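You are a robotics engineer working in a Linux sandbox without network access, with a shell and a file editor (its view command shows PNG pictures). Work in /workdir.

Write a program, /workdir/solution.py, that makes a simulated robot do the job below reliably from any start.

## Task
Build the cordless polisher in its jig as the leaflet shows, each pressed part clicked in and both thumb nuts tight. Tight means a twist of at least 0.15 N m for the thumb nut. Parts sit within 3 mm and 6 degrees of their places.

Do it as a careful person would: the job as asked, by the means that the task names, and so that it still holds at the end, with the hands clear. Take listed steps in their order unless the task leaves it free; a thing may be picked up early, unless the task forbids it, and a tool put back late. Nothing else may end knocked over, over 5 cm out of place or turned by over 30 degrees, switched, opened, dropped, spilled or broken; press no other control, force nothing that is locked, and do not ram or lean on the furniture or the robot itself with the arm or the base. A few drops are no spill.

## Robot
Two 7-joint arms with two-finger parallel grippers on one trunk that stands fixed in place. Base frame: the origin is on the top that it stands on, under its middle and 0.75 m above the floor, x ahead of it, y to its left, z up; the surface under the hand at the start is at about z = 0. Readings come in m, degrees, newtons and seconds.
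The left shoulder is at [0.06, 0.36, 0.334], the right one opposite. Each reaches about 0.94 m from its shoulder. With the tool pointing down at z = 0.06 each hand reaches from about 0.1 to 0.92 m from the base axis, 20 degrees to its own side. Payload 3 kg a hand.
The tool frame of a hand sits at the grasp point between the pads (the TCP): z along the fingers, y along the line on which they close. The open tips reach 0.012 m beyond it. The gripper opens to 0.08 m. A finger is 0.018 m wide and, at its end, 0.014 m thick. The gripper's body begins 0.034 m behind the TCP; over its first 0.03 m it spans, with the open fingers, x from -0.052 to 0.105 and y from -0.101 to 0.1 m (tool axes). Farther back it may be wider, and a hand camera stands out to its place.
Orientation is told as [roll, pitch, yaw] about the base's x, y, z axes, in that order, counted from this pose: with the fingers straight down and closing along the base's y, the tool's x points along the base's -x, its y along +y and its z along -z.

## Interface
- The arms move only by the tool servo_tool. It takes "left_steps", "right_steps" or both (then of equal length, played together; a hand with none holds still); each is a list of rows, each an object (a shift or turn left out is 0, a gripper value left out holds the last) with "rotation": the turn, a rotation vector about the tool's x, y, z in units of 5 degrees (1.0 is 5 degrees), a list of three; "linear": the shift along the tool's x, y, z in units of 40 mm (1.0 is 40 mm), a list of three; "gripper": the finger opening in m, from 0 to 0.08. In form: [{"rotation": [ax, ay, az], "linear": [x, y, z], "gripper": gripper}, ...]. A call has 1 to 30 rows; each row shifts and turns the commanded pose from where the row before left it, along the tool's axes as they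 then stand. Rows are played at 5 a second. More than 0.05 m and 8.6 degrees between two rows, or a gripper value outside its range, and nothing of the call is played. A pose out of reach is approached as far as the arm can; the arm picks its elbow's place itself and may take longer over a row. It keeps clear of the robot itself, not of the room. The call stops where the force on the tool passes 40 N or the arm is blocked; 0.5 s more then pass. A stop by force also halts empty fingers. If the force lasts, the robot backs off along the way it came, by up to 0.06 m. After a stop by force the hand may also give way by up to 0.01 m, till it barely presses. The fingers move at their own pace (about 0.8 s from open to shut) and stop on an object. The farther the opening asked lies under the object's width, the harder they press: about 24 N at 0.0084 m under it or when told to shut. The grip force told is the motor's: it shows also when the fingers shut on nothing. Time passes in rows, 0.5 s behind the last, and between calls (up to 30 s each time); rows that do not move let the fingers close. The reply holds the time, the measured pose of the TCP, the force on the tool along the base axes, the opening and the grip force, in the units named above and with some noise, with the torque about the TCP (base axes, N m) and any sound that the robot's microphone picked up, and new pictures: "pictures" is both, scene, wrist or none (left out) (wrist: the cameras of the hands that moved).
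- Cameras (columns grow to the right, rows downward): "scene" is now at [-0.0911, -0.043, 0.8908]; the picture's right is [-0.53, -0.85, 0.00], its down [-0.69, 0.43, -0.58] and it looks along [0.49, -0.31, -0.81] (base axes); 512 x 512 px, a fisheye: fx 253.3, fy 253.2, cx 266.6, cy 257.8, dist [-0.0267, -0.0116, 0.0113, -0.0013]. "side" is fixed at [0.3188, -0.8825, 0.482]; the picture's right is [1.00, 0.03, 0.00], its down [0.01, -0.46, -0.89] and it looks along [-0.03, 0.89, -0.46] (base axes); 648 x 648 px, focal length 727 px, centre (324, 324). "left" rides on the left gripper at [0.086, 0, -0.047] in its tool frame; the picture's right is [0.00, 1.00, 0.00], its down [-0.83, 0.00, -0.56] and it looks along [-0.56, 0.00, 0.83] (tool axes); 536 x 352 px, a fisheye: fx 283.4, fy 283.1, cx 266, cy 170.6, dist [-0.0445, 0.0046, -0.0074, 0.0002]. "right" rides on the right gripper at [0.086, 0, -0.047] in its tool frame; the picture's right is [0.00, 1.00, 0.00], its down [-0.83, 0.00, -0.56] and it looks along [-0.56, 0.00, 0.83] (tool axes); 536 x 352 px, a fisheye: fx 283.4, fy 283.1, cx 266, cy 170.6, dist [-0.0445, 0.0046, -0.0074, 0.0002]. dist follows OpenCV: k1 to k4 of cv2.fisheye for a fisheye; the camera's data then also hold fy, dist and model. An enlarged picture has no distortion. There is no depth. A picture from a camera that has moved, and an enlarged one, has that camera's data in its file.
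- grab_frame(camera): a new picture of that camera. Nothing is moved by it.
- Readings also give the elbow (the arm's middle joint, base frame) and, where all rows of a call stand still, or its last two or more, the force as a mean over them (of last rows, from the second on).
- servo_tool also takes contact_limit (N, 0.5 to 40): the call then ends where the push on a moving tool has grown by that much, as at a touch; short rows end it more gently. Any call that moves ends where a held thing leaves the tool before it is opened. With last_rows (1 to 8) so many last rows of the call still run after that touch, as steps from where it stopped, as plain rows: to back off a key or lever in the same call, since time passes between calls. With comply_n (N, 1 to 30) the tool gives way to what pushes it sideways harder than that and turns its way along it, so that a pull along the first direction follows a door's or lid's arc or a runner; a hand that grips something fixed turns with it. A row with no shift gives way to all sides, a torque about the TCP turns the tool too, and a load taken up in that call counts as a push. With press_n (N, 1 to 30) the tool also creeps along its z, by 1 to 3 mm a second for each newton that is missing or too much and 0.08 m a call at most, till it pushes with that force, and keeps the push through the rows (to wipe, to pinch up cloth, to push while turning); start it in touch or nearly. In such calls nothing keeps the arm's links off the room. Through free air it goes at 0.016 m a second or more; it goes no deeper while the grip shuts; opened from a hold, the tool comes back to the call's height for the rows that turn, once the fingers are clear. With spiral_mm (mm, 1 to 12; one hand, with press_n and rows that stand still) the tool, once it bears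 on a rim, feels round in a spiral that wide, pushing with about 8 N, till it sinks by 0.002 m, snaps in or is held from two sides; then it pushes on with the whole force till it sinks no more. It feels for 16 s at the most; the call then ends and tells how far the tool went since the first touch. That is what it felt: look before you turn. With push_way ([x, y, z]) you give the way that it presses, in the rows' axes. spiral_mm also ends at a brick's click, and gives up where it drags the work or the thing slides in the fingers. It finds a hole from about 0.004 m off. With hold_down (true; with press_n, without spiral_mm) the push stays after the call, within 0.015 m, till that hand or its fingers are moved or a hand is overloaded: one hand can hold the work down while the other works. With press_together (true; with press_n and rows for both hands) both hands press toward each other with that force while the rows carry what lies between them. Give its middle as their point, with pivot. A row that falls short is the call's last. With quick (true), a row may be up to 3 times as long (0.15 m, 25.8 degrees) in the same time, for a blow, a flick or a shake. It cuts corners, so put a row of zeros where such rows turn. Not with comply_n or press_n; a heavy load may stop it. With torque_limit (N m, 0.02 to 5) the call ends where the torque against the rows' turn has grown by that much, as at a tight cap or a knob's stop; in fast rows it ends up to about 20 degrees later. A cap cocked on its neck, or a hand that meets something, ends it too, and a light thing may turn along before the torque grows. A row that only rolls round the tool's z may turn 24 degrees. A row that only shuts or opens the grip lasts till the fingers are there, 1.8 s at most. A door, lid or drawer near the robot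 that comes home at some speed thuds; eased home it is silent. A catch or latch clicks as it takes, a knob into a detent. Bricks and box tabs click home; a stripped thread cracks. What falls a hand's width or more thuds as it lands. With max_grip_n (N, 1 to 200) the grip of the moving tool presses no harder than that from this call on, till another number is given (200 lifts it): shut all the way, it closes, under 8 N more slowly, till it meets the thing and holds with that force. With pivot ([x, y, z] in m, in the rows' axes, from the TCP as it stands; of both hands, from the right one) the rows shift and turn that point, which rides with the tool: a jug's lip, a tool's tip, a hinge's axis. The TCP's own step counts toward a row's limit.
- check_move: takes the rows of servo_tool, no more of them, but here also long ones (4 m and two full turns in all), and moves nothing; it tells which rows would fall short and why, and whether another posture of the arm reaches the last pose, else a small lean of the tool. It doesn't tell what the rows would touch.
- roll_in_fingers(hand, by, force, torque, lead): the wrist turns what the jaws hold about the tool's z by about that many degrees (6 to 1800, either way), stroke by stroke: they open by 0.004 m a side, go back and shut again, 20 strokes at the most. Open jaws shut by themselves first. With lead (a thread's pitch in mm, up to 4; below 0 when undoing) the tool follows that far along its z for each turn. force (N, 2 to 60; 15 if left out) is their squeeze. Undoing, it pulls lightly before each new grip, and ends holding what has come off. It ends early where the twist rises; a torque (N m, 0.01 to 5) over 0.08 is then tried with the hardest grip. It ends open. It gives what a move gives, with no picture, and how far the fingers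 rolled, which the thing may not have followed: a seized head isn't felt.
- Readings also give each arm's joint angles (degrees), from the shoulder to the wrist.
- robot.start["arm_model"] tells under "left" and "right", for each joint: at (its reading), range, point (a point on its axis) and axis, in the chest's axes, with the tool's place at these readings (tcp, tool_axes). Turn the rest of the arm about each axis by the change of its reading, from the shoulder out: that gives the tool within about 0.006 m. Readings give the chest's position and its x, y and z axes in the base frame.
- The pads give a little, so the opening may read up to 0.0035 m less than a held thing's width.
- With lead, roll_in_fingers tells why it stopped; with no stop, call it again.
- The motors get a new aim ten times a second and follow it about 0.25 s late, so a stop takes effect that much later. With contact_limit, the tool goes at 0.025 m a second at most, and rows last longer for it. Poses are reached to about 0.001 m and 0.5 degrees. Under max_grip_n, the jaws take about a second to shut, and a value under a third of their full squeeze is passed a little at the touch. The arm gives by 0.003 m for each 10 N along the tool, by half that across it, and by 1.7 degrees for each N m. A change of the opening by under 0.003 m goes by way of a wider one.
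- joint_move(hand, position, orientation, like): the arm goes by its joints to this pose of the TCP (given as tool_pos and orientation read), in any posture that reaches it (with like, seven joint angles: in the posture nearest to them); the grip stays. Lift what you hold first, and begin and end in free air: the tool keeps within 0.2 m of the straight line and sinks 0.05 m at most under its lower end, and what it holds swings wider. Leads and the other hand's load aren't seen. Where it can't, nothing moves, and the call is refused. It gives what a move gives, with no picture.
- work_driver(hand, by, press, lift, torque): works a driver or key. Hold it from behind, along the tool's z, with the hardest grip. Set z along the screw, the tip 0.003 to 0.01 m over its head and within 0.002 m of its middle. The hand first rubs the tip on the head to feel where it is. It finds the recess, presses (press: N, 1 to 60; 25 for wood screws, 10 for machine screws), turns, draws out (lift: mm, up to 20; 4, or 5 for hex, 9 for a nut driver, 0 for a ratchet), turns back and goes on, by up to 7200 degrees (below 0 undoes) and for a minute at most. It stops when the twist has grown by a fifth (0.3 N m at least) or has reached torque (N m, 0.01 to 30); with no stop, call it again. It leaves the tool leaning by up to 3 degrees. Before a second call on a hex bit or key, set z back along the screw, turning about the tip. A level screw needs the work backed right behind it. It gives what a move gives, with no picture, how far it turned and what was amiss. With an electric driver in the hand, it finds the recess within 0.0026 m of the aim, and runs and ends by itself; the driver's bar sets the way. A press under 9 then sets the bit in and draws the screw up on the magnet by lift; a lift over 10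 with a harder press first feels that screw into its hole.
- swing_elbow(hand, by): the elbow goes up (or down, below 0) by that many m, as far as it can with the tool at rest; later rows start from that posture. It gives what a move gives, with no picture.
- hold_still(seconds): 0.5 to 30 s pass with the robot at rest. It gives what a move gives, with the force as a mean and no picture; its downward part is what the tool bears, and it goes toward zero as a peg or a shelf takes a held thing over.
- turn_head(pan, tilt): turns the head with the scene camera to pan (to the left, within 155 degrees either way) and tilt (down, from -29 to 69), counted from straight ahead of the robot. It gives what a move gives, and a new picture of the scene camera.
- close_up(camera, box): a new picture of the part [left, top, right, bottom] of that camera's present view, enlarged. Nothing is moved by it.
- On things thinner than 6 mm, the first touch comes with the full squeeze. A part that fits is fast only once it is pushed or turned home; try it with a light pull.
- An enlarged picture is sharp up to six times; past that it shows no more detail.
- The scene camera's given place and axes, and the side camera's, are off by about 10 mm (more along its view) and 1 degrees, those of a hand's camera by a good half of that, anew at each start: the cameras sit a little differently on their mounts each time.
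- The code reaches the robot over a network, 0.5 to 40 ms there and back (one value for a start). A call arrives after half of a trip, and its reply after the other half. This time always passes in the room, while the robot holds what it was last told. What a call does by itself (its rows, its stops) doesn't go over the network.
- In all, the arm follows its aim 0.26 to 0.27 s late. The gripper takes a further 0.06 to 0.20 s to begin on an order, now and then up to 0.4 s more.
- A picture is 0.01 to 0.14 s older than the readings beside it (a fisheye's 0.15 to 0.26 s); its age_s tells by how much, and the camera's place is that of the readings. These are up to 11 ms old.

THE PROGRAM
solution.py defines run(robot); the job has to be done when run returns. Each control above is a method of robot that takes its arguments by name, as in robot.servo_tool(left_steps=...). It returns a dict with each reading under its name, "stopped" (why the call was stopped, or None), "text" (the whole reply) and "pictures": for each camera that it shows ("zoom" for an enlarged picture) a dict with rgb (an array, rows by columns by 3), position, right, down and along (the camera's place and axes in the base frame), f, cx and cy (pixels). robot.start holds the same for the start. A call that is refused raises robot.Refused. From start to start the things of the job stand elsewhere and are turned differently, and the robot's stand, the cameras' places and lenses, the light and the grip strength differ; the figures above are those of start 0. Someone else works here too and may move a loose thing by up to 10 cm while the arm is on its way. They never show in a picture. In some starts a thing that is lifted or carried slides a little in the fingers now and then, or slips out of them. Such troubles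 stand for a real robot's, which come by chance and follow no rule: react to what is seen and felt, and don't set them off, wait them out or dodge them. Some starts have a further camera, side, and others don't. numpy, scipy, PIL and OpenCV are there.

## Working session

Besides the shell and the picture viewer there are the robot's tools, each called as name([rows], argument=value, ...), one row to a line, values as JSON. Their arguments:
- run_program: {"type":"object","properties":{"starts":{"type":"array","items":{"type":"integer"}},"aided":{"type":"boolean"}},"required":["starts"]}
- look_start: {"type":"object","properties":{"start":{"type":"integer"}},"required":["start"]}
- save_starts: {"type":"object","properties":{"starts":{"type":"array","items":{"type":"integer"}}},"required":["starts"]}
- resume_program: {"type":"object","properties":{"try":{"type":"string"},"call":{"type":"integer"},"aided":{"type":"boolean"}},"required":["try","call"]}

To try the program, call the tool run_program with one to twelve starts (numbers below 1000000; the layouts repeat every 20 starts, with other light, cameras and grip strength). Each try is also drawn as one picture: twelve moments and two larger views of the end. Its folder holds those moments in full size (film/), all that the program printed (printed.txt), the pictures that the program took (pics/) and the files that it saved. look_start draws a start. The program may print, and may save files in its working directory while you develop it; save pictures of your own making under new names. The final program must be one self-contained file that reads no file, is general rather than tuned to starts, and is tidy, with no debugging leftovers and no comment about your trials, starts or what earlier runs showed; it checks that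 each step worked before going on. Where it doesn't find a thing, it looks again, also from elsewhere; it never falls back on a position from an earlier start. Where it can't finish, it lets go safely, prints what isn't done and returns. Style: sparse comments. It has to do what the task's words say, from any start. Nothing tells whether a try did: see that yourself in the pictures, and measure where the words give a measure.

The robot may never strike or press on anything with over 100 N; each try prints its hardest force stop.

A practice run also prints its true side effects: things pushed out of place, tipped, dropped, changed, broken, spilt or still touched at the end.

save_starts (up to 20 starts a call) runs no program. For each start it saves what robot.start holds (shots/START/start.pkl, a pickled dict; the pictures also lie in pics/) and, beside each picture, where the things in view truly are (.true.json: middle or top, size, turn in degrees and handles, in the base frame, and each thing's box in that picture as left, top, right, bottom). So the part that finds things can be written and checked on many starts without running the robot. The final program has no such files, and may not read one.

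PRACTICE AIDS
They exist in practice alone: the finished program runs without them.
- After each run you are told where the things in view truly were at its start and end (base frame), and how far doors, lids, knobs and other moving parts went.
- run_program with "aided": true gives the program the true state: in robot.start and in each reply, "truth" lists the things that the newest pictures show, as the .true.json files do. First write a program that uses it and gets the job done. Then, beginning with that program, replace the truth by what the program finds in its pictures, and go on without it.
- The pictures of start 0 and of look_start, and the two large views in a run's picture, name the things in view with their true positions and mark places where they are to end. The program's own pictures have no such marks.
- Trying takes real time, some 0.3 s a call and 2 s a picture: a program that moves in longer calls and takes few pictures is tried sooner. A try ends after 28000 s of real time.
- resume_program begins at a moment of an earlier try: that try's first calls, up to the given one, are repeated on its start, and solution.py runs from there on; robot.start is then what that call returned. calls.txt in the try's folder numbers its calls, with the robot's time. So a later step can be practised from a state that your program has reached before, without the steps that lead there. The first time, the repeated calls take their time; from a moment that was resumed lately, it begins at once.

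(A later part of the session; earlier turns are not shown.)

```bash
cd /workdir; cat dev/p1_vision.py | sed -n 1,400p
```

```text
"""Builds the cordless polisher. Lengths are in mm and angles in degrees, in the base frame."""
import time
from bisect import bisect
from dataclasses import dataclass
from itertools import islice, permutations, product

import cv2
import numpy as np
from scipy.spatial.transform import Rotation as Rot

UP = np.array([0.0, 0.0, 1.0])
DOWN = np.diag([-1.0, 1.0, -1.0])
TIP = 12.2
CAMERA_AT = np.array([86.0, 0.0, -47.0])
CAMERA_AXES = np.array([[0, 1, 0], [-0.8262, 0, -0.5633], [-0.5633, 0, 0.8262]]).T


# ---------------------------------------------------------------- geometry

def rot(axes, angles):
    return Rot.from_euler(axes, angles, degrees=True).as_matrix()


def pose(position, axes=np.eye(3)):
    T = np.eye(4)
    T[:3, :3], T[:3, 3] = axes, position
    return T


def flat(position, yaw=0.0):
    return pose(position, rot('z', yaw))


def apply(T, points):
    return np.asarray(points, float) @ T[:3, :3].T + T[:3, 3]


def moved(T, shift):
    return pose(T[:3, 3] + shift, T[:3, :3])


def at_height(T, z):
    return moved(T, (z - T[2, 3]) * UP)


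def tilt(T):
    return np.degrees(np.arccos(np.clip(T[2, 2], -1, 1)))


def heading(T):
    return np.degrees(np.arctan2(T[1, 0], T[0, 0]))


def spacing(points, place):
    """Distances as seen from above."""
    return np.hypot(*(points - place)[..., :2].T)


def nudged(T, x, axes=np.eye(3)):
    turn = Rot.from_rotvec(axes @ np.radians(x[3:6])).as_matrix()
    return pose(T[:3, 3] + axes @ x[:3], turn @ T[:3, :3])


def wrap(angle, period=360):
    return (angle + period / 2) % period - period / 2


def outline(length, width, corner, z, u=0.0):
    """A rounded rectangle, counter-clockwise."""
    a = np.radians(np.linspace(0, 90, 13) + np.arange(0, 360, 90)[:, None])
    mid = np.array([[1, 1], [-1, 1], [-1, -1], [1, -1]]) * [length / 2 - corner, width / 2 - corner]
    x, y = mid[:, :1] + corner * np.cos(a), mid[:, 1:] + corner * np.sin(a)
    return np.c_[x.ravel() + u, y.ravel(), np.full(a.size, float(z))]


def circle(radius, z, u=0.0):
    return outline(2 * radius, 2 * radius, radius, z, u)


def lathe(*profile, u=0.0):
    return np.vstack([circle(r, z, u) for r, z in profile])


def block(length, width, height, corner, fillet):
    levels = [(fillet, 0), (0.3 * fillet, 0.3 * fillet), (0, fillet)]
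    levels += [(inset, height - z) for inset, z in levels]
    return np.vstack([outline(length - 2 * i, width - 2 * i, max(corner - i, 0.01), z) for i, z in levels])


def trace(loop, step=None, count=None, measure=None):
    """Evenly spaced points and directions along a closed line."""
    measure = loop if measure is None else measure
    lengths = np.linalg.norm(np.roll(measure, -1, 0) - measure, axis=1)
    ends = np.cumsum(lengths)
    count = count or max(20, int(ends[-1] / step))
    at = (np.arange(count) + 0.5) * ends[-1] / count
    i = np.searchsorted(ends, at)
    side = (np.roll(loop, -1, 0) - loop)[i]
    points = loop[i] + side * (1 - (ends[i] - at) / lengths[i])[:, None]
    return np.c_[points, side / np.linalg.norm(side, axis=1)[:, None]]


def fill(length, width, z, u=0.0, step=2.0):
    x, y = (np.linspace(-s / 2, s / 2, int(s / step) + 2) for s in (length, width))
    return np.array([[a + u, b, z] for a in x for b in y])


def within(corners, points):
    """Which points lie inside a convex polygon."""
    sides, to = np.roll(corners, -1, 0) - corners, points[:, None] - corners
    return (sides[:, 0] * to[..., 1] > sides[:, 1] * to[..., 0]).all(1)


def band(inner, outer, z):
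    return np.vstack([trace(circle(r, z), count=24)[:, :3] for r in np.linspace(inner, outer, 3)])


# ---------------------------------------------------------------- what things look like

class Shape:
    """Convex solids give silhouettes, lines are sharp edges, rims and face serve the coarse search."""

    def __init__(self, solids=(), lines=(), rims=(), face=None, colour=None, period=0, reversible=False, tint=None,
                 pin=False, gear=None):
        self.solids, self.face, self.colour, self.period, self.tint = solids, face, colour, period, tint
        self.reversible, self.pin, self.gear = reversible, pin, gear
        self.height = max((solid[:, 2].max() for solid in solids), default=0)
        if reversible:
            lines = [*lines, *(line * [1, 1, 0] for line in lines)]
        step = 3.0 if tint is not None else 1.5
        self.lines = np.vstack([trace(line, step) for line in lines] + [np.zeros((0, 6))])
        self.rims = [trace(rim, 1.0) for rim in rims]

    @property
    def heart(self):
        """The face, sunk into the solid that bears it: it has the part's colour from whichever side it is seen."""
        solid = min(self.solids, key=lambda solid: abs(solid[:, 2].max() - self.face[0, 2]))
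        return self.face - np.ptp(solid[:, 2]) / 2 * UP

    def edges(self, view, T):
        """Points and directions of the edges that a camera sees. Lines at height 0 are on the underside."""
        eye, z = (view.camera - T)[:3, 3] @ T[:3, 2], self.lines[:, 2]
        found, hulls = [self.lines[np.where(z > 0, eye > z, eye < 0)]], []
        for solid in sorted(self.solids, key=lambda solid: abs(np.clip(eye, solid[0, 2], solid[:, 2].max()) - eye)):
            uv = view.project(apply(T, solid))
            hull = cv2.convexHull(uv.astype(np.float32), returnPoints=False)[:, 0]
            count = int(np.clip(np.ptp(solid, axis=0).sum() * 1.3, 40, 200))
            edges = trace(solid[hull], count=count, measure=uv[hull])
            for corners, level in hulls:
                if abs(level - solid[0, 2]) > 1:
                    edges = edges[~within(corners, view.project(apply(T, edges[:, :3])))]
            hulls.append((uv[hull], solid[0, 2]))
            if solid is not self.gear or tilt(T) > 60:
                found.append(edges[edges[:, 2] > solid[0, 2] + 0.1] if self.pin else edges)
        return np.vstack(found)


POCKETS = {'motor': (63, 44, 28), 'speed': (0, 18, 36), 'switch': (-27, 16, 24), 'battery': (-78, 68, 38)}
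SPINDLE_U, STUD_US = 110.0, (31.0, -124.0)
HOLES = [(SPINDLE_U, 4.6), (STUD_US[0], 3.45), (0.0, 3.45), (-27.0, 3.45), (STUD_US[1], 3.45)]
RIM_Z, FLOOR_Z, LID_Z, STUD_Z = 13.0, 4.0, 37.0, 47.1


def housing_shape():
    """The wall tops of the lower shell; each line has its brighter side on the left."""
    lines = [outline(274.4, 56.4, 13, RIM_Z), outline(267.6, 49.3, 9, RIM_Z - 0.3)[::-1],
             circle(16.5, 10, SPINDLE_U), circle(13.25, 10, SPINDLE_U)[::-1]]
    for u, length, width in POCKETS.values():
        lines += [outline(length + 5.7, width + 5.7, 0.1, 11, u),
                  outline(length + 0.85, width + 0.85, 0.1, 11, u)[::-1]]
    return Shape(lines=lines, period=360, tint=np.array([1.0, 0.0, -0.4]))


def can(radius, start, end):
    """A lying cylinder with flats above and below."""
    a = np.radians(np.arange(0, 360, 7.5))
    return np.vstack([np.c_[a * 0 + u, radius * np.cos(a), np.clip(11 + radius * np.sin(a), 0.2, 21.8)]
                      for u in (start, end)])


def rod(radius, bottom, top, end_radius, chamfer):
    return lathe((radius, bottom), (radius, top - chamfer), (end_radius, top))


def pin_shape(radius, bottom, top, end_radius, chamfer):
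    return Shape([rod(radius, bottom, top, end_radius, chamfer)], [circle(end_radius, top)], pin=True)


HOUSING = housing_shape()
SPINDLE_PIN = pin_shape(4, 50, 62.3, 2.45, 1.3)
STUD_PIN = pin_shape(3, 38, STUD_Z, 1.95, 2)
STEM_PIN = pin_shape(2.8, 38, 47, 2.1, 0.7)
PLATE_PIN = Shape([lathe((24.9, 65), (24.9, 71.2)), rod(3.9, 71, 77, 2.9, 1)])
GEAR, PINION = lathe((13.4, 11), (13.4, 15.9)), can(3.4, 24, 31.8)
MOTOR_FLAT = outline(37.1, 19.6, 0.1, 21.8, 3.05)
HOLE = Shape(rims=[circle(3.7, 24)], face=band(0.5, 2.2, 24), colour='black')
SHAPES = {
    'bearing': Shape([lathe((13, 0), (13, 11.1))], [circle(r, 11.1) for r in (11, 8.7, 6.85)],
                     [circle(r, 11) for r in (13, 11, 8.8, 6.9)], band(7.5, 12.5, 11), 'grey', reversible=True),
    'spindle': Shape([rod(4, 15.9, 58, 2.45, 1.3), GEAR, lathe((5.5, 0), (6.5, 1), (6.5, 11))], [circle(2.45, 58)],
                     [circle(12.6, 16), circle(3.8, 57.5)], band(6, 11, 16), 'brass', gear=GEAR),
    'bush': Shape([lathe((9, 0), (9, 11.8))], [circle(4.35, 11.8), circle(9, 11.8)], [circle(9, 12), circle(4.4, 12)],
                  band(5.3, 8.2, 12), 'white', reversible=True),
    'motor': Shape([can(13.9, -21.7, 21.6), can(13.75, -21.7, -15.5), PINION], [MOTOR_FLAT],
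                   [MOTOR_FLAT, outline(6.2, 19, 0.1, 21.8, -18.6)],
                   fill(2.5, 13, 21.8, -18.8), 'black', 360, reversible=True, gear=PINION),
    'switch': Shape([block(15.9, 23.8, 19.9, 1, 0.85), rod(2.8, 20, 43, 2.1, 0.7)], [], [outline(16, 24, 0.8, 19.7)],
                    fill(13, 21, 20), 'black', 180),
    'speed': Shape([block(17.9, 35.8, 22, 1.1, 1), rod(2.8, 22, 43, 2.1, 0.7)], [], [outline(18, 36, 0.8, 21.7)],
                   fill(15, 33, 22), 'green', 180),
    'battery': Shape([block(67.6, 37.7, 19.8, 2.9, 2.1)], [], [outline(67.2, 37.2, 2.5, 19.2)],
                     fill(64, 34, 20, step=4), 'blue', 180, reversible=True),
    'lid': Shape([block(274, 56, 24, 12.7, 0.5)], [circle(r, 24, u) for u, r in HOLES], [],
                 fill(250, 44, 24, step=10), 'black', 360),
    'nut': Shape([rod(9.75, 0, 12.1, 9.25, 0.5)], [circle(3.3, 12.1)], [circle(9.5, 12), circle(3.2, 12)],
                 band(4.2, 8.5, 12), 'brass', reversible=True),
    'button': Shape([rod(8.4, 0.3, 12.4, 6.8, 1.5)], [circle(6.8, 12.4), circle(3.2, 0), circle(8.4, 0)],
                    [circle(8.2, 11)], band(1.5, 6.2, 12), 'red'),
    'wheel': Shape([rod(8, 0.2, 11, 7.05, 2.1)], [circle(3.2, 0)], [circle(7.5, 10.5)], band(1.5, 6, 11), 'yellow'),
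    'ring': Shape([lathe((16, 0), (16, 12))], [circle(4.3, 12), circle(16, 12)], [circle(16, 12), circle(4.3, 12)],
                  band(6, 14.5, 12), 'grey', reversible=True),
    'plate': Shape([lathe((24.9, 15.1), (24.9, 21.2)), rod(3.9, 21, 27, 2.9, 1), lathe((11, 0), (11, 15))],
                   [circle(4.3, 0)], [circle(25, 21)], band(8, 23, 21), 'blue'),
    'pad': Shape([lathe((25.5, 0), (25.5, 8), (27.9, 18.5), (25.1, 22.3))],
                 [circle(25.1, 22.3), circle(4.3, 0), circle(25.5, 0)], [circle(27.5, 19)], band(5, 24, 22), 'yellow'),
}
TUMBLED_MOTOR = Shape(SHAPES['motor'].solids, [MOTOR_FLAT], face=fill(5, 3, 14.4, 28), colour='brass', period=360,
                      reversible=True)
HUES = {'red': (0, 14), 'orange': (21, 10), 'brass': (43, 15), 'yellow': (50, 12), 'green': (125, 35),
        'blue': (220, 25)}


def likeness(rgb, colour):
    """How well colours (1 = the mat) match a named colour, from 0 to 1."""
    hue, saturation, value = np.moveaxis(cv2.cvtColor(rgb.astype(np.float32), cv2.COLOR_RGB2HSV), -1, 0)
    if colour in HUES:
        middle, spread = HUES[colour]
        glare = np.clip((value - 1.25) / 0.15, 0, 1) * (saturation < 0.3)
        tinted = np.clip((saturation - 0.12) / 0.25, 0, 1) * np.clip(2 - abs(wrap(hue - middle)) / spread * 1.3, 0, 1)
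        return np.maximum(tinted, 0.45 * glare * (colour == 'brass'))
    plain = np.clip((0.42 - saturation * np.minimum(1, value / 0.4)) / 0.2, 0, 1)
    if colour == 'black':
        return plain * np.clip((0.85 - value) / 0.3, 0, 1)
    return plain * np.clip((value - 0.6) / 0.4, 0, 1) if colour == 'white' else plain


# ---------------------------------------------------------------- pictures

def sample(image, uv):
    uv = np.clip(uv, -5, 5000).astype(np.float32)
    return cv2.remap(image, uv[..., 0], uv[..., 1], cv2.INTER_LINEAR, borderMode=cv2.BORDER_REPLICATE)


def to_pixels(lens, d):
    x, y, z = d[..., 0], d[..., 1], d[..., 2]
    if lens.get('model') == 'fisheye':
        r = np.hypot(x, y) + 1e-9
        t = np.arctan2(r, z)
        scale = t * (1 + sum(k * t ** (2 * i + 2) for i, k in enumerate(lens['dist']))) / r
    else:
        scale = 1 / np.maximum(z, 1.0)
    return np.stack([lens['cx'] + lens['f'] * scale * x, lens['cy'] + lens.get('fy', lens['f']) * scale * y], -1)


class View:
    """A picture with its camera. `mount` corrects the camera's place and axes, `white` is the mat's colour."""

    def __init__(self, picture, tcp=None, mount=np.zeros(6), white=None):
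        self.lens = picture
        axes = Rot.from_matrix(np.stack([picture[k] for k in ('right', 'down', 'along')], 1)).as_matrix()
        self.tool = None if tcp is None else pose(tcp, axes @ CAMERA_AXES.T)
        self.given = pose(np.array(picture['position']) * 1000 if tcp is None else apply(self.tool, CAMERA_AT), axes)
        self.remount(mount)
        self.white = white
        self.image = cv2.GaussianBlur(np.sqrt(picture['rgb'].astype(np.float32) / 255), (0, 0), 1.0)
        self.noise = float(np.median(np.linalg.norm(np.diff(self.image, axis=1), axis=2)))

    def remount(self, mount):
        self.camera = nudged(self.given, mount, self.given[:3, :3])

    def project(self, points):
        return to_pixels(self.lens, (points - self.camera[:3, 3]) @ self.camera[:3, :3])

    def holds(self, uv, margin=2):
        return ((uv > margin) & (uv < np.array(self.image.shape[1::-1]) - 1 - margin)).all(-1)

    def scale(self, point):
        return self.lens['f'] / max((point - self.camera[:3, 3]) @ self.camera[:3, 2], 20)

    def colours(self, points):
        uv = self.project(points)
        uv = uv[self.holds(uv)]
        return sample(self.image, uv[None])[0] ** 2 if len(uv) else np.zeros((0, 3))

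    def share(self, points, colour):
        rgb = self.colours(points)
        return float(likeness(rgb[None] / self.white, colour).mean()) if len(rgb) else 0.0

    def plan(self, corner, size, z, density):
        """The picture laid flat on the plane at height z, and where it has data."""
        x, y = np.meshgrid(corner[0] + np.arange(size) / density, corner[1] + np.arange(size) / density)
        uv = self.project(np.stack([x, y, np.full_like(x, z)], -1))
        blur = 0.4 * self.scale(np.r_[corner + size / density / 2, z]) / density
        image = cv2.GaussianBlur(self.image, (0, 0), min(blur, 4)) if blur > 1 else self.image
        return sample(image, uv), self.holds(uv).astype(np.float32)


# ---------------------------------------------------------------- fitting shapes to edges

class Match:
    """For each edge point of a shape, the nearest picture edge across it."""

    def __init__(self, view, shape, T, reach):
        edges = shape.edges(view, T)
        self.view, self.scale = view, view.scale(T[:3, 3] + 10 * T[:3, 2])
        reach = max(reach * self.scale, 2.0)
        uv = view.project(apply(T, edges[:, :3]))
        inside = view.holds(uv, reach + 2)
        self.seen = inside.mean()
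        self.points, uv = edges[inside, :3], uv[inside]
        along = view.project(apply(T, self.points + 0.1 * edges[inside, 3:])) - uv
        along /= np.linalg.norm(along, axis=1, keepdims=True) + 1e-12
        self.normal = along[:, ::-1] * [1, -1]
        self.target, self.weight = uv, np.zeros(len(uv))
        if not len(uv):
            return
        s = np.arange(-np.ceil(reach) - 1, np.ceil(reach) + 1.01, 0.5)
        line = uv[:, None] + s[None, :, None] * self.normal[:, None]
        strip = sum(sample(view.image, line + k * along[:, None]) for k in (-2, 0, 2)) / 3
        slope, s = strip[:, 2:] - strip[:, :-2], s[1:-1]
        slope = np.linalg.norm(slope, axis=2) if shape.tint is None else slope @ shape.tint
        a, b, c = slope[:, :-2], slope[:, 1:-1], slope[:, 2:]
        merit = ((b >= a) & (b > c)) * np.sqrt(np.maximum(b, 0)) * np.exp(-0.5 * (s[1:-1] / (0.6 * reach)) ** 2)
        best = np.arange(len(uv)), merit.argmax(1)
        a, b, c = a[best], b[best], c[best]
        shift = s[1:-1][best[1]] + 0.25 * (a - c) / np.minimum(a - 2 * b + c, -1e-9)
        self.weight = (merit[best] > 0) * np.clip(b / (2 * view.noise + 0.003) - 0.7, 0, 1)
        self.target = uv + np.where(self.weight > 0, shift, 0)[:, None] * self.normal

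    def errors(self, T):
        """Distances from the edges, in units of what a good fit may leave."""
        off = ((self.view.project(apply(T, self.points)) - self.target) * self.normal).sum(1)
        return off / np.hypot(0.5, 0.12 * self.scale)

    def fit(self):
        return self.weight.sum() / max(len(self.weight), 1) * self.seen

    def support(self, T):
        return self.weight * np.clip(2.5 - abs(self.errors(T)), 0, 1)


def solve(errors, weights, x, spread, soft):
    """A few robust Gauss-Newton steps; `spread` is how far each parameter is expected to lie from zero."""
    free = np.flatnonzero(spread)
    prior = np.diag(1.0 / np.asarray(spread, float)[free] ** 2)
    x = x.copy()
    for _ in range(3):
        e = errors(x)
        J = np.stack([(errors(x + 0.01 * np.eye(len(x))[i]) - e) / 0.01 for i in free], 1)
        w = weights / (1 + (e / soft) ** 2)
        x[free] -= np.linalg.solve(J.T @ (J * w[:, None]) + prior, J.T @ (w * e) + prior @ x[free])
    return x


def fit(views, shape, T, spread, reaches=(2.5, 1.8, 1.2, 0.8, 0.5, 0.5), axes=np.eye(3)):
    """Moves a shape onto the edges in the views. Gives its pose and the share of its edges that were found."""
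    x = np.zeros(6)
    for reach in reaches:
        matches = [Match(view, shape, nudged(T, x, axes), reach) for view in views]
        if max(m.seen for m in matches) < 0.15:
            return T, 0.0
        x = solve(lambda x: np.concatenate([m.errors(nudged(T, x, axes)) for m in matches]),
                  np.concatenate([m.weight for m in matches]), x, spread, 1 + 2 * (reach - 0.5))
    T = nudged(T, x, axes)
    return T, float(np.concatenate([m.support(T) for m in matches]).mean())


def calibrate(views, poses, z=None):
    """Finds a hand camera's mount together with the housing, from the housing's pose in each single view."""
    T = flat(np.mean([p[:3, 3] for p in poses], 0), heading(poses[0]))
    T[2, 3] = T[2, 3] if z is None else z
    x, spread = np.zeros(12), [6, 6, 6, 0.8, 0.8, 0.8, 50, 50, 8 * (z is None), 0, 0, 20]
    for view in views:
        view.remount(x[:6])
    for reach in (0.8, 1.5, 1.0, 0.7, 0.5, 0.5):
        matches = [Match(view, HOUSING, p, reach) for view, p in zip(views, poses)]

        def errors(x):
            for view in views:
                view.remount(x[:6])
            return np.concatenate([m.errors(nudged(T, x[6:])) for m in matches])
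        for soft in (1000, 5, 1) if not x.any() else (1,):
            x = solve(errors, np.concatenate([m.weight for m in matches]), x, spread, soft)
        errors(x)
        poses = [nudged(T, x[6:])] * len(views)
    return x[:6], poses[0], [float(m.support(poses[0]).mean()) for m in matches]


# ---------------------------------------------------------------- searching
```

```bash
cd /workdir; grep -h "tamp bearing" runs/03[0-7]*/log.txt | awk '{print $4,$5}' | sort | uniq -c | sort -k3 -n | tail -30; ls runs/037_start21; sed -n 50,75p runs/037_start21/calls.txt | cut -c1-260
```

```text
      1 8 -0.5
      1 8 -0.4
      4 8 -0.3
     12 8 -0.2
      8 8 -0.1
      3 8 -0.0
      9 8 0.0
      6 8 0.1
      6 8 0.2
      5 8 0.3
      1 22 5.4
      1 14 5.6
      1 8 5.7
calls.txt
film
film.png
log.txt
pics
printed.txt
solution.py
views.pkl
50 97.1 s check_move
51 97.1 s check_move
52 98.7 s servo_tool
53 103.7 s servo_tool
54 104.0 s close_up
55 104.9 s servo_tool
56 105.7 s servo_tool
57 106.4 s servo_tool
58 107.2 s servo_tool
59 108.0 s servo_tool
60 108.7 s servo_tool
61 110.5 s servo_tool
62 111.5 s servo_tool
63 112.2 s servo_tool
64 113.0 s servo_tool
65 114.4 s servo_tool
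66 115.5 s servo_tool
67 116.9 s servo_tool
68 119.1 s servo_tool
69 120.8 s servo_tool
70 123.0 s servo_tool
71 123.8 s servo_tool
72 125.3 s servo_tool
73 125.4 s grab_frame
74 125.4 s check_move
75 129.2 s servo_tool
```

```bash
cd /workdir; cat dev/p1_vision.py | sed -n 400,670p
```

```text
def stamp(offsets, values, half):
    kernel = np.zeros((2 * half + 1, 2 * half + 1), np.float32)
    i, j = np.round(offsets).astype(int).T + half
    np.add.at(kernel, (j, i), values)
    return kernel


def peaks(score, count, apart):
    tops = score == cv2.dilate(score, np.ones((apart, apart), np.uint8))
    j, i = np.nonzero(tops & (score > 0))
    order = np.argsort(-score[j, i])[:count]
    return zip(j[order], i[order])


def edge_field(image, valid=1.0):
    """Each pixel's edge direction, doubled so that either contrast counts the same."""
    gx, gy = (cv2.Sobel(image, -1, *d, scale=0.125) for d in ((1, 0), (0, 1)))
    gain = valid / ((gx * gx + gy * gy).sum(2) + 0.02 ** 2)
    return (gy * gy - gx * gx).sum(2) * gain, -2 * (gx * gy).sum(2) * gain


def gather(field, offsets, values):
    """For each pixel, the weighted sum of a field at the given offsets from it."""
    kernel = stamp(offsets, values, int(abs(offsets).max()) + 1)
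    return cv2.filter2D(field, -1, kernel, borderType=cv2.BORDER_CONSTANT)


def gather_edges(field, offsets, directions):
    twice = 2 * np.arctan2(directions[:, 1], directions[:, 0])
    return (gather(field[0], offsets, np.cos(twice)) + gather(field[1], offsets, np.sin(twice))) / len(offsets)


def scan(view, shape, middle, reach, count=4):
    """Likely poses of a part standing within reach of `middle`, at that height, best first."""
    radius = max(np.hypot(*rim[:, :2].T).max() for rim in shape.rims)
    density = 1.5 if reach < 50 or radius < 20 and not shape.period else 0.8
    size = int(2 * (reach + radius) * density)
    corner = middle[:2] - size / density / 2
    fields = {z: edge_field(*view.plan(corner, size, middle[2] + z, density)) for z in {rim[0, 2] for rim in shape.rims}}
    image, valid = view.plan(corner, size, middle[2] + shape.face[0, 2], density)
    colour = likeness(image ** 2 / view.white, shape.colour) * valid
    best, best_yaw = np.zeros((size, size), np.float32), np.zeros((size, size))
    for yaw in np.arange(0, shape.period, min(10, 120 / radius / density)) if shape.period else [0.0]:
        turn = rot('z', -yaw)[:2, :2] * density
        score = np.mean([gather_edges(fields[rim[0, 2]], rim[:, :2] @ turn, rim[:, 3:5] @ turn) for rim in shape.rims], 0)
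        score *= 0.15 + gather(colour, shape.face[:, :2] @ turn, 1 / len(shape.face))
        best_yaw[score > best] = yaw
        best = np.maximum(best, score)
    return [flat(np.r_[corner + np.array([i, j]) / density, middle[2]], best_yaw[j, i])
            for j, i in peaks(best, count, 9)]


def turnings(shape):
    """All the ways in which a part can lie, some 15 to 20 degrees apart."""
    count = 110 if shape.period else 180
    spins = np.arange(0, shape.period, 20) if shape.period else [0]
    return rot('ZYZ', [(137.5 * i, np.degrees(np.arccos(1 - 2 * i / count)), spin)
                       for i in np.arange(count // (1 + shape.reversible)) + 0.5 for spin in spins])


def outline_scores(view, shape, middle, places):
    """How well each of a part's turnings, as it would look at `middle`, suits the picture round each of the places."""
    centre, origin = shape.height / 2 * UP, view.project(middle)
    size = np.linalg.norm(np.vstack(shape.solids) - centre, axis=1).max()
    density = np.clip(15 / size, 0.6, 1.2)

    def offsets(points):
        return (view.project(points) - origin) * density / view.scale(middle)
    half = int(abs(offsets(places)).max() + 1.5 * size * density)
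    uv = origin + np.stack(np.meshgrid(*[np.arange(-half, half + 1)] * 2), -1) * view.scale(middle) / density
    image = sample(cv2.GaussianBlur(view.image, (0, 0), 0.4 * view.scale(middle) / density), uv)
    cos, sin = (cv2.GaussianBlur(f, (0, 0), 0.6).ravel() for f in edge_field(image, view.holds(uv)))
    suit = np.concatenate([cos * np.cos(a) + sin * np.sin(a) for a in np.arange(16) * np.pi / 8]).astype(np.float32)
    colour, stride = likeness(image ** 2 / view.white, shape.colour).ravel(), [1, 2 * half + 1]
    pixels, order = np.unique((np.rint(offsets(places)).astype(int) + half) @ stride, return_inverse=True)
    scores, heart = [], shape.heart
    for axes in turnings(shape):
        T = pose(middle - axes @ centre, axes)
        edges, face = (points[::len(points) // count + 1] for points, count in ((shape.edges(view, T), 90), (heart, 20)))
        at, ahead, face = (offsets(apply(T, p)) for p in (edges[:, :3], edges[:, :3] + 0.1 * edges[:, 3:], face))
        bins = np.rint(np.arctan2(*(ahead - at).T[::-1]) * 16 / np.pi).astype(int) % 16
        score = suit[(bins * len(cos) + np.rint(at).astype(int) @ stride)[:, None] + pixels].mean(0)
        score *= 0.15 + colour[(np.rint(face).astype(int) @ stride)[:, None] + pixels].mean(0)
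        scores.append(np.sqrt(np.maximum(score, 0)).astype(np.float16))
    return np.array(scores), order


def lattice(middle, reach, step):
    sides = [np.arange(-r, r + 0.1, step) for r in reach]
    return middle + np.stack(np.meshgrid(*sides), -1).reshape(-1, 3)


def tumbled_guesses(views, shape, middle, reach):
    """Place by place, the likeliest first: poses in any orientation whose outline and colour show in all the views."""
    places = lattice(middle, (reach, reach, 34), 2)
    total = sum(scores.max(0)[order].astype(float) for scores, order in
                (outline_scores(view, shape, middle, places) for view in views))
    for _ in range(6):
        spot = places[total.argmax()]
        total[np.linalg.norm(places - spot, axis=1) < 10] = 0
        about = lattice(spot, (6, 6, 6), 1.5)
        joint = sum(scores[:, order].astype(np.float32) for scores, order in
                    (outline_scores(view, shape, spot, about) for view in views))
        best = np.argsort(-joint.max(1))[:10]
        yield [pose(about[joint[n].argmax()] - axes[:, 2] * shape.height / 2, axes)
               for n, axes in zip(best, turnings(shape)[best])]


def lid_guesses(view, middle, reach):
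    """Poses of the top shell that put its holes on dark spots."""
    spots = np.array([T[:3, 3] for T in scan(view, HOLE, middle, reach + 130, 14)]).reshape(-1, 3)
    holes = np.array([[u, 0, 0] for u, _ in HOLES])
    guesses = []
    for a, b in permutations(spots, 2):
        for i, j in ((0, 1), (1, 2), (2, 3), (1, 3), (3, 4)):
            span = holes[i, 0] - holes[j, 0]
            if abs(np.linalg.norm(a - b) - span) < 1 + 0.04 * span:
                way = (a - b) / np.linalg.norm(a - b)
                T = flat((a + b - way * (holes[i, 0] + holes[j, 0])) / 2, np.degrees(np.arctan2(way[1], way[0])))
                off = np.linalg.norm(apply(T, holes)[:, None] - spots, axis=2).min(1)
                guesses.append((np.clip(1.3 - off / 4, 0, 1).sum() + view.share(apply(T, SHAPES['lid'].face), 'black'), T))
    return [T for _, T in sorted(guesses, key=lambda g: -g[0])[:4]]


def appearance(view, kind, T):
    """How well the colours at a pose suit a part."""
    shape = SHAPES[kind]
    suit = min(1.0, view.share(apply(T, shape.face if tilt(T) < 45 else shape.heart), shape.colour) / 0.5)
    if kind == 'motor':
        top = apply(T, fill(30, 12, 22, 4))
        suit *= view.share(top, 'grey') - 0.5 * view.share(top, 'black')
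    return suit


def best_of(found):
    return max(found, key=lambda f: f[0])


def flipped(shape, T):
    return T @ pose(shape.height * UP, rot('x', 180))


def find(view, kind, middle, reach, expected=None):
    """Candidates for a part near `middle` as (merit, pose), best first."""
    shape = SHAPES[kind]
    guesses = lid_guesses(view, middle, reach) if kind == 'lid' else scan(view, shape, middle, reach)
    found = []
    for T in guesses + ([] if expected is None else [expected]):
        if appearance(view, kind, T) > 0.3:
            T, support = fit([view], shape, T, [5, 5, 0, 0, 0, 8 if shape.period else 0])
            seen = Match(view, shape, T, 0.5).seen
            found.append((support * appearance(view, kind, T) * min(1, seen / (0.5 if kind == 'lid' else 0.95)), T))
    return sorted(found, key=lambda f: -f[0])


def find_in_space(views, kind, middles, reach, expected=()):
    """Candidates for a part that may stand at any height and lean, from two views, as (merit, pose)."""
    shape, found = SHAPES[kind], []
    top, turn = shape.face[0, 2] * UP, 8 * bool(shape.period)

    def promising(poses, count):
        rated = [(min(appearance(view, kind, T) * Match(view, shape, T, 1.5).fit() for view in views), T) for T in poses]
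        return sorted(rated, key=lambda start: -start[0])[:count]

    def judged(T, lean):
        T, support = fit(views, shape, T, [5, 5, 5, lean, lean, turn])
        return support * min(appearance(view, kind, T) for view in views), T
    starts = promising(expected, 2)
    for view, middle in product(views, middles):
        for T in lid_guesses(view, middle, reach) if kind == 'lid' else scan(view, shape, middle, reach):
            ray = T[:3, 3] + top - view.camera[:3, 3]
            starts += promising([moved(T, ray * rise / ray[2]) for rise in range(-9, 19, 3)], 1)
    for _, T in sorted(starts, key=lambda start: -start[0])[:10]:
        tries = [judged(T, 0), judged(T, 10)]
        if max(merit for merit, _ in tries + found) < 0.8:
            leans = [rot('ZY', [a, 22]) @ rot('z', -a) for a in range(0, 360, 60)]
            tries += [judged(pose(T[:3, 3] + top - lean @ top, lean @ T[:3, :3]), 10) for lean in leans]
        found.append(max(tries, key=lambda t: t[0] + 0.04 * (tilt(t[1]) < 0.1)))
    if found and kind in ('button', 'wheel', 'pad'):
        found.append(judged(flipped(shape, best_of(found)[1]), 10))
    return found


def at_rest(shape, T, floor):
    """The nearest pose in which a part lies on a level floor."""
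    up, core = T[2, :3], shape.solids[0]
    side = up * (abs(up) == abs(up).max() if shape.period or abs(up[2]) > 0.7 else [1, 1, 0])
    axes = T[:3, :3] @ Rot.align_vectors([up], [side / np.linalg.norm(side)])[0].as_matrix()
    return at_height(pose(apply(T, core.mean(0)) - axes @ core.mean(0), axes), floor - (core @ axes[2]).min())


def find_tumbled(views, kind, middle, reach, floor):
    """Place by place, the best (merit, pose) of a part that may lie anyhow."""
    shape = TUMBLED_MOTOR if kind == 'motor' else SHAPES[kind]
    centre = shape.solids[0].mean(0)
    quarter_turns = [pose(centre - axes @ centre, axes) for axes in Rot.create_group('O').as_matrix()]

    def judged(T, spread=(5, 5, 5, 15, 15, 15)):
        T, support = fit(views, shape, T, spread, (3, 2.2, 1.6, 1.2, 0.8, 0.5, 0.5))
        if kind == 'motor':  # its bright can shows few edges, and hides either end from some sides
            return 1.4 * support * np.median([view.share(apply(T, shape.heart), 'brass') for view in views]), T
        return (1.15 if kind == 'spindle' else 1) * support * min(appearance(view, kind, T) for view in views), T
    for guesses in tumbled_guesses(views, shape, middle, reach):
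        best = best_of(map(judged, guesses))
        if 0.4 < best[0] < 0.9:
            guesses += [best[1] @ turn for turn in quarter_turns]
            rested = best_of(judged(at_rest(shape, T, floor), (5, 5, 0, 0, 0, 15)) for T in guesses)
            best = best_of([best, rested, judged(rested[1])])
        merit, T = best
        yield merit, flipped(shape, T) if shape.reversible and tilt(T) > 90 else T


def find_held_spindle(view):
    """The spindle's pose in the hand, by its gear's size and its shaft's end. It can slide down and swing far."""
    brass, (cos, sin) = likeness(view.image ** 2 / view.white, 'brass'), edge_field(view.image)
    fingertips = view.project(apply(view.tool, [9, 0, TIP]))[1]
    holds = np.array([pose([0, 0, 6], rot('y', pitch)) @ pose([0, 0, length], DOWN)
                      for length, pitch in product(range(34, 63), range(-42, 43, 2))])

    def pixels(points):
        return view.project(apply(view.tool, points @ holds[:, :3, :3].transpose(0, 2, 1) + holds[:, None, :3, 3]))
    score = 0
    for radius, teeth, weight in ((12, 0, 0.5), (13.2, 5, 0.5), (14, 5, -0.5), (15, 5, -1)):
        ring = trace(circle(radius, 16), count=32)[:, :3]
        uv = pixels(ring - np.outer(np.clip(0.5 - ring[:, 0] / 4, 0, 1), teeth * UP))
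        shown = uv[..., 1] < fingertips - 2
        score += weight * (sample(brass, uv) * shown).sum(1) / np.maximum(shown.sum(1), 12)
    for rim, weight in ((trace(circle(3.9, 56.7), count=16), 0.6), (trace(circle(2.45, 58), count=16), 0.4)):
        uv, ahead = pixels(rim[:, :3]), pixels(rim[:, :3] + 0.1 * rim[:, 3:])
        twice = 2 * np.arctan2(*(ahead - uv).T[::-1]).T
        score += weight * (sample(cos, uv) * np.cos(twice) + sample(sin, uv) * np.sin(twice)).mean(1)
    return holds[score.argmax()], score.max()


def find_housing(view, guess, reach=35, density=1.2):
    """The housing's pose in one view of a hand camera, trying both ends, and how well it fits."""
    size, half = int(2 * (145 + reach) * density), int(145 * density)
    corner = guess[:2, 3] - size / density / 2
    lines, tries = HOUSING.lines, []
    for dz in (-12, -6, 0, 6, 12):
        image, valid = view.plan(corner, size, guess[2, 3] + 12 + dz, density)
        gx, gy = (np.tanh(cv2.Sobel((image @ HOUSING.tint).astype(np.float32), -1, *d) * 4) * valid
                  for d in ((1, 0), (0, 1)))
        for yaw in heading(guess) + np.r_[-4.5:4.6:1.5, 175.5:184.6:1.5]:
            turn = rot('z', -yaw)[:2, :2]
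            tx, ty = (lines[:, 3:5] @ turn).T
            score = sum(cv2.matchTemplate(g, stamp(lines[:, :2] @ turn * density, v, half), cv2.TM_CCORR)
                        for g, v in ((gx, -ty), (gy, tx)))
            _, top, _, at = cv2.minMaxLoc(score)
            tries.append((top, flat(np.r_[corner + (np.array(at) + half) / density, guess[2, 3] + dz], yaw)))
    fits = [fit([view], HOUSING, T, [5, 5, 8, 1, 1, 3], (1.8, 1.5, 1.2, 0.8, 0.5))
            for _, T in sorted(tries, key=lambda t: -t[0])[:3]]
    return max(fits, key=lambda f: f[1])


def spot_housing(view):
    """The rough pose of the long orange shell in a head picture, or None."""
    corner, density = np.array([0.0, -500.0]), 0.5
    image, valid = view.plan(corner, 500, 17, density)
    rgb = image ** 2
    mask = (likeness(rgb / np.median(rgb, axis=(0, 1)) * np.median(rgb), 'orange') * valid > 0.75).astype(np.uint8)
    mask = cv2.morphologyEx(mask, cv2.MORPH_CLOSE, np.ones((3, 3), np.uint8))
    found = []
    for contour in cv2.findContours(mask, cv2.RETR_EXTERNAL, cv2.CHAIN_APPROX_SIMPLE)[0]:
        middle, sides, angle = cv2.minAreaRect(contour)
        misfit = abs(max(sides) / density - 278) / 40 + abs(min(sides) / density - 62) / 25
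        if misfit < 1.3 and cv2.contourArea(contour) > 0.65 * sides[0] * sides[1]:
            found.append((misfit, flat(np.r_[corner + np.array(middle) / density, 5], angle + 90 * (sides[0] < sides[1]))))
    return min(found, key=lambda f: f[0])[1] if found else None
```

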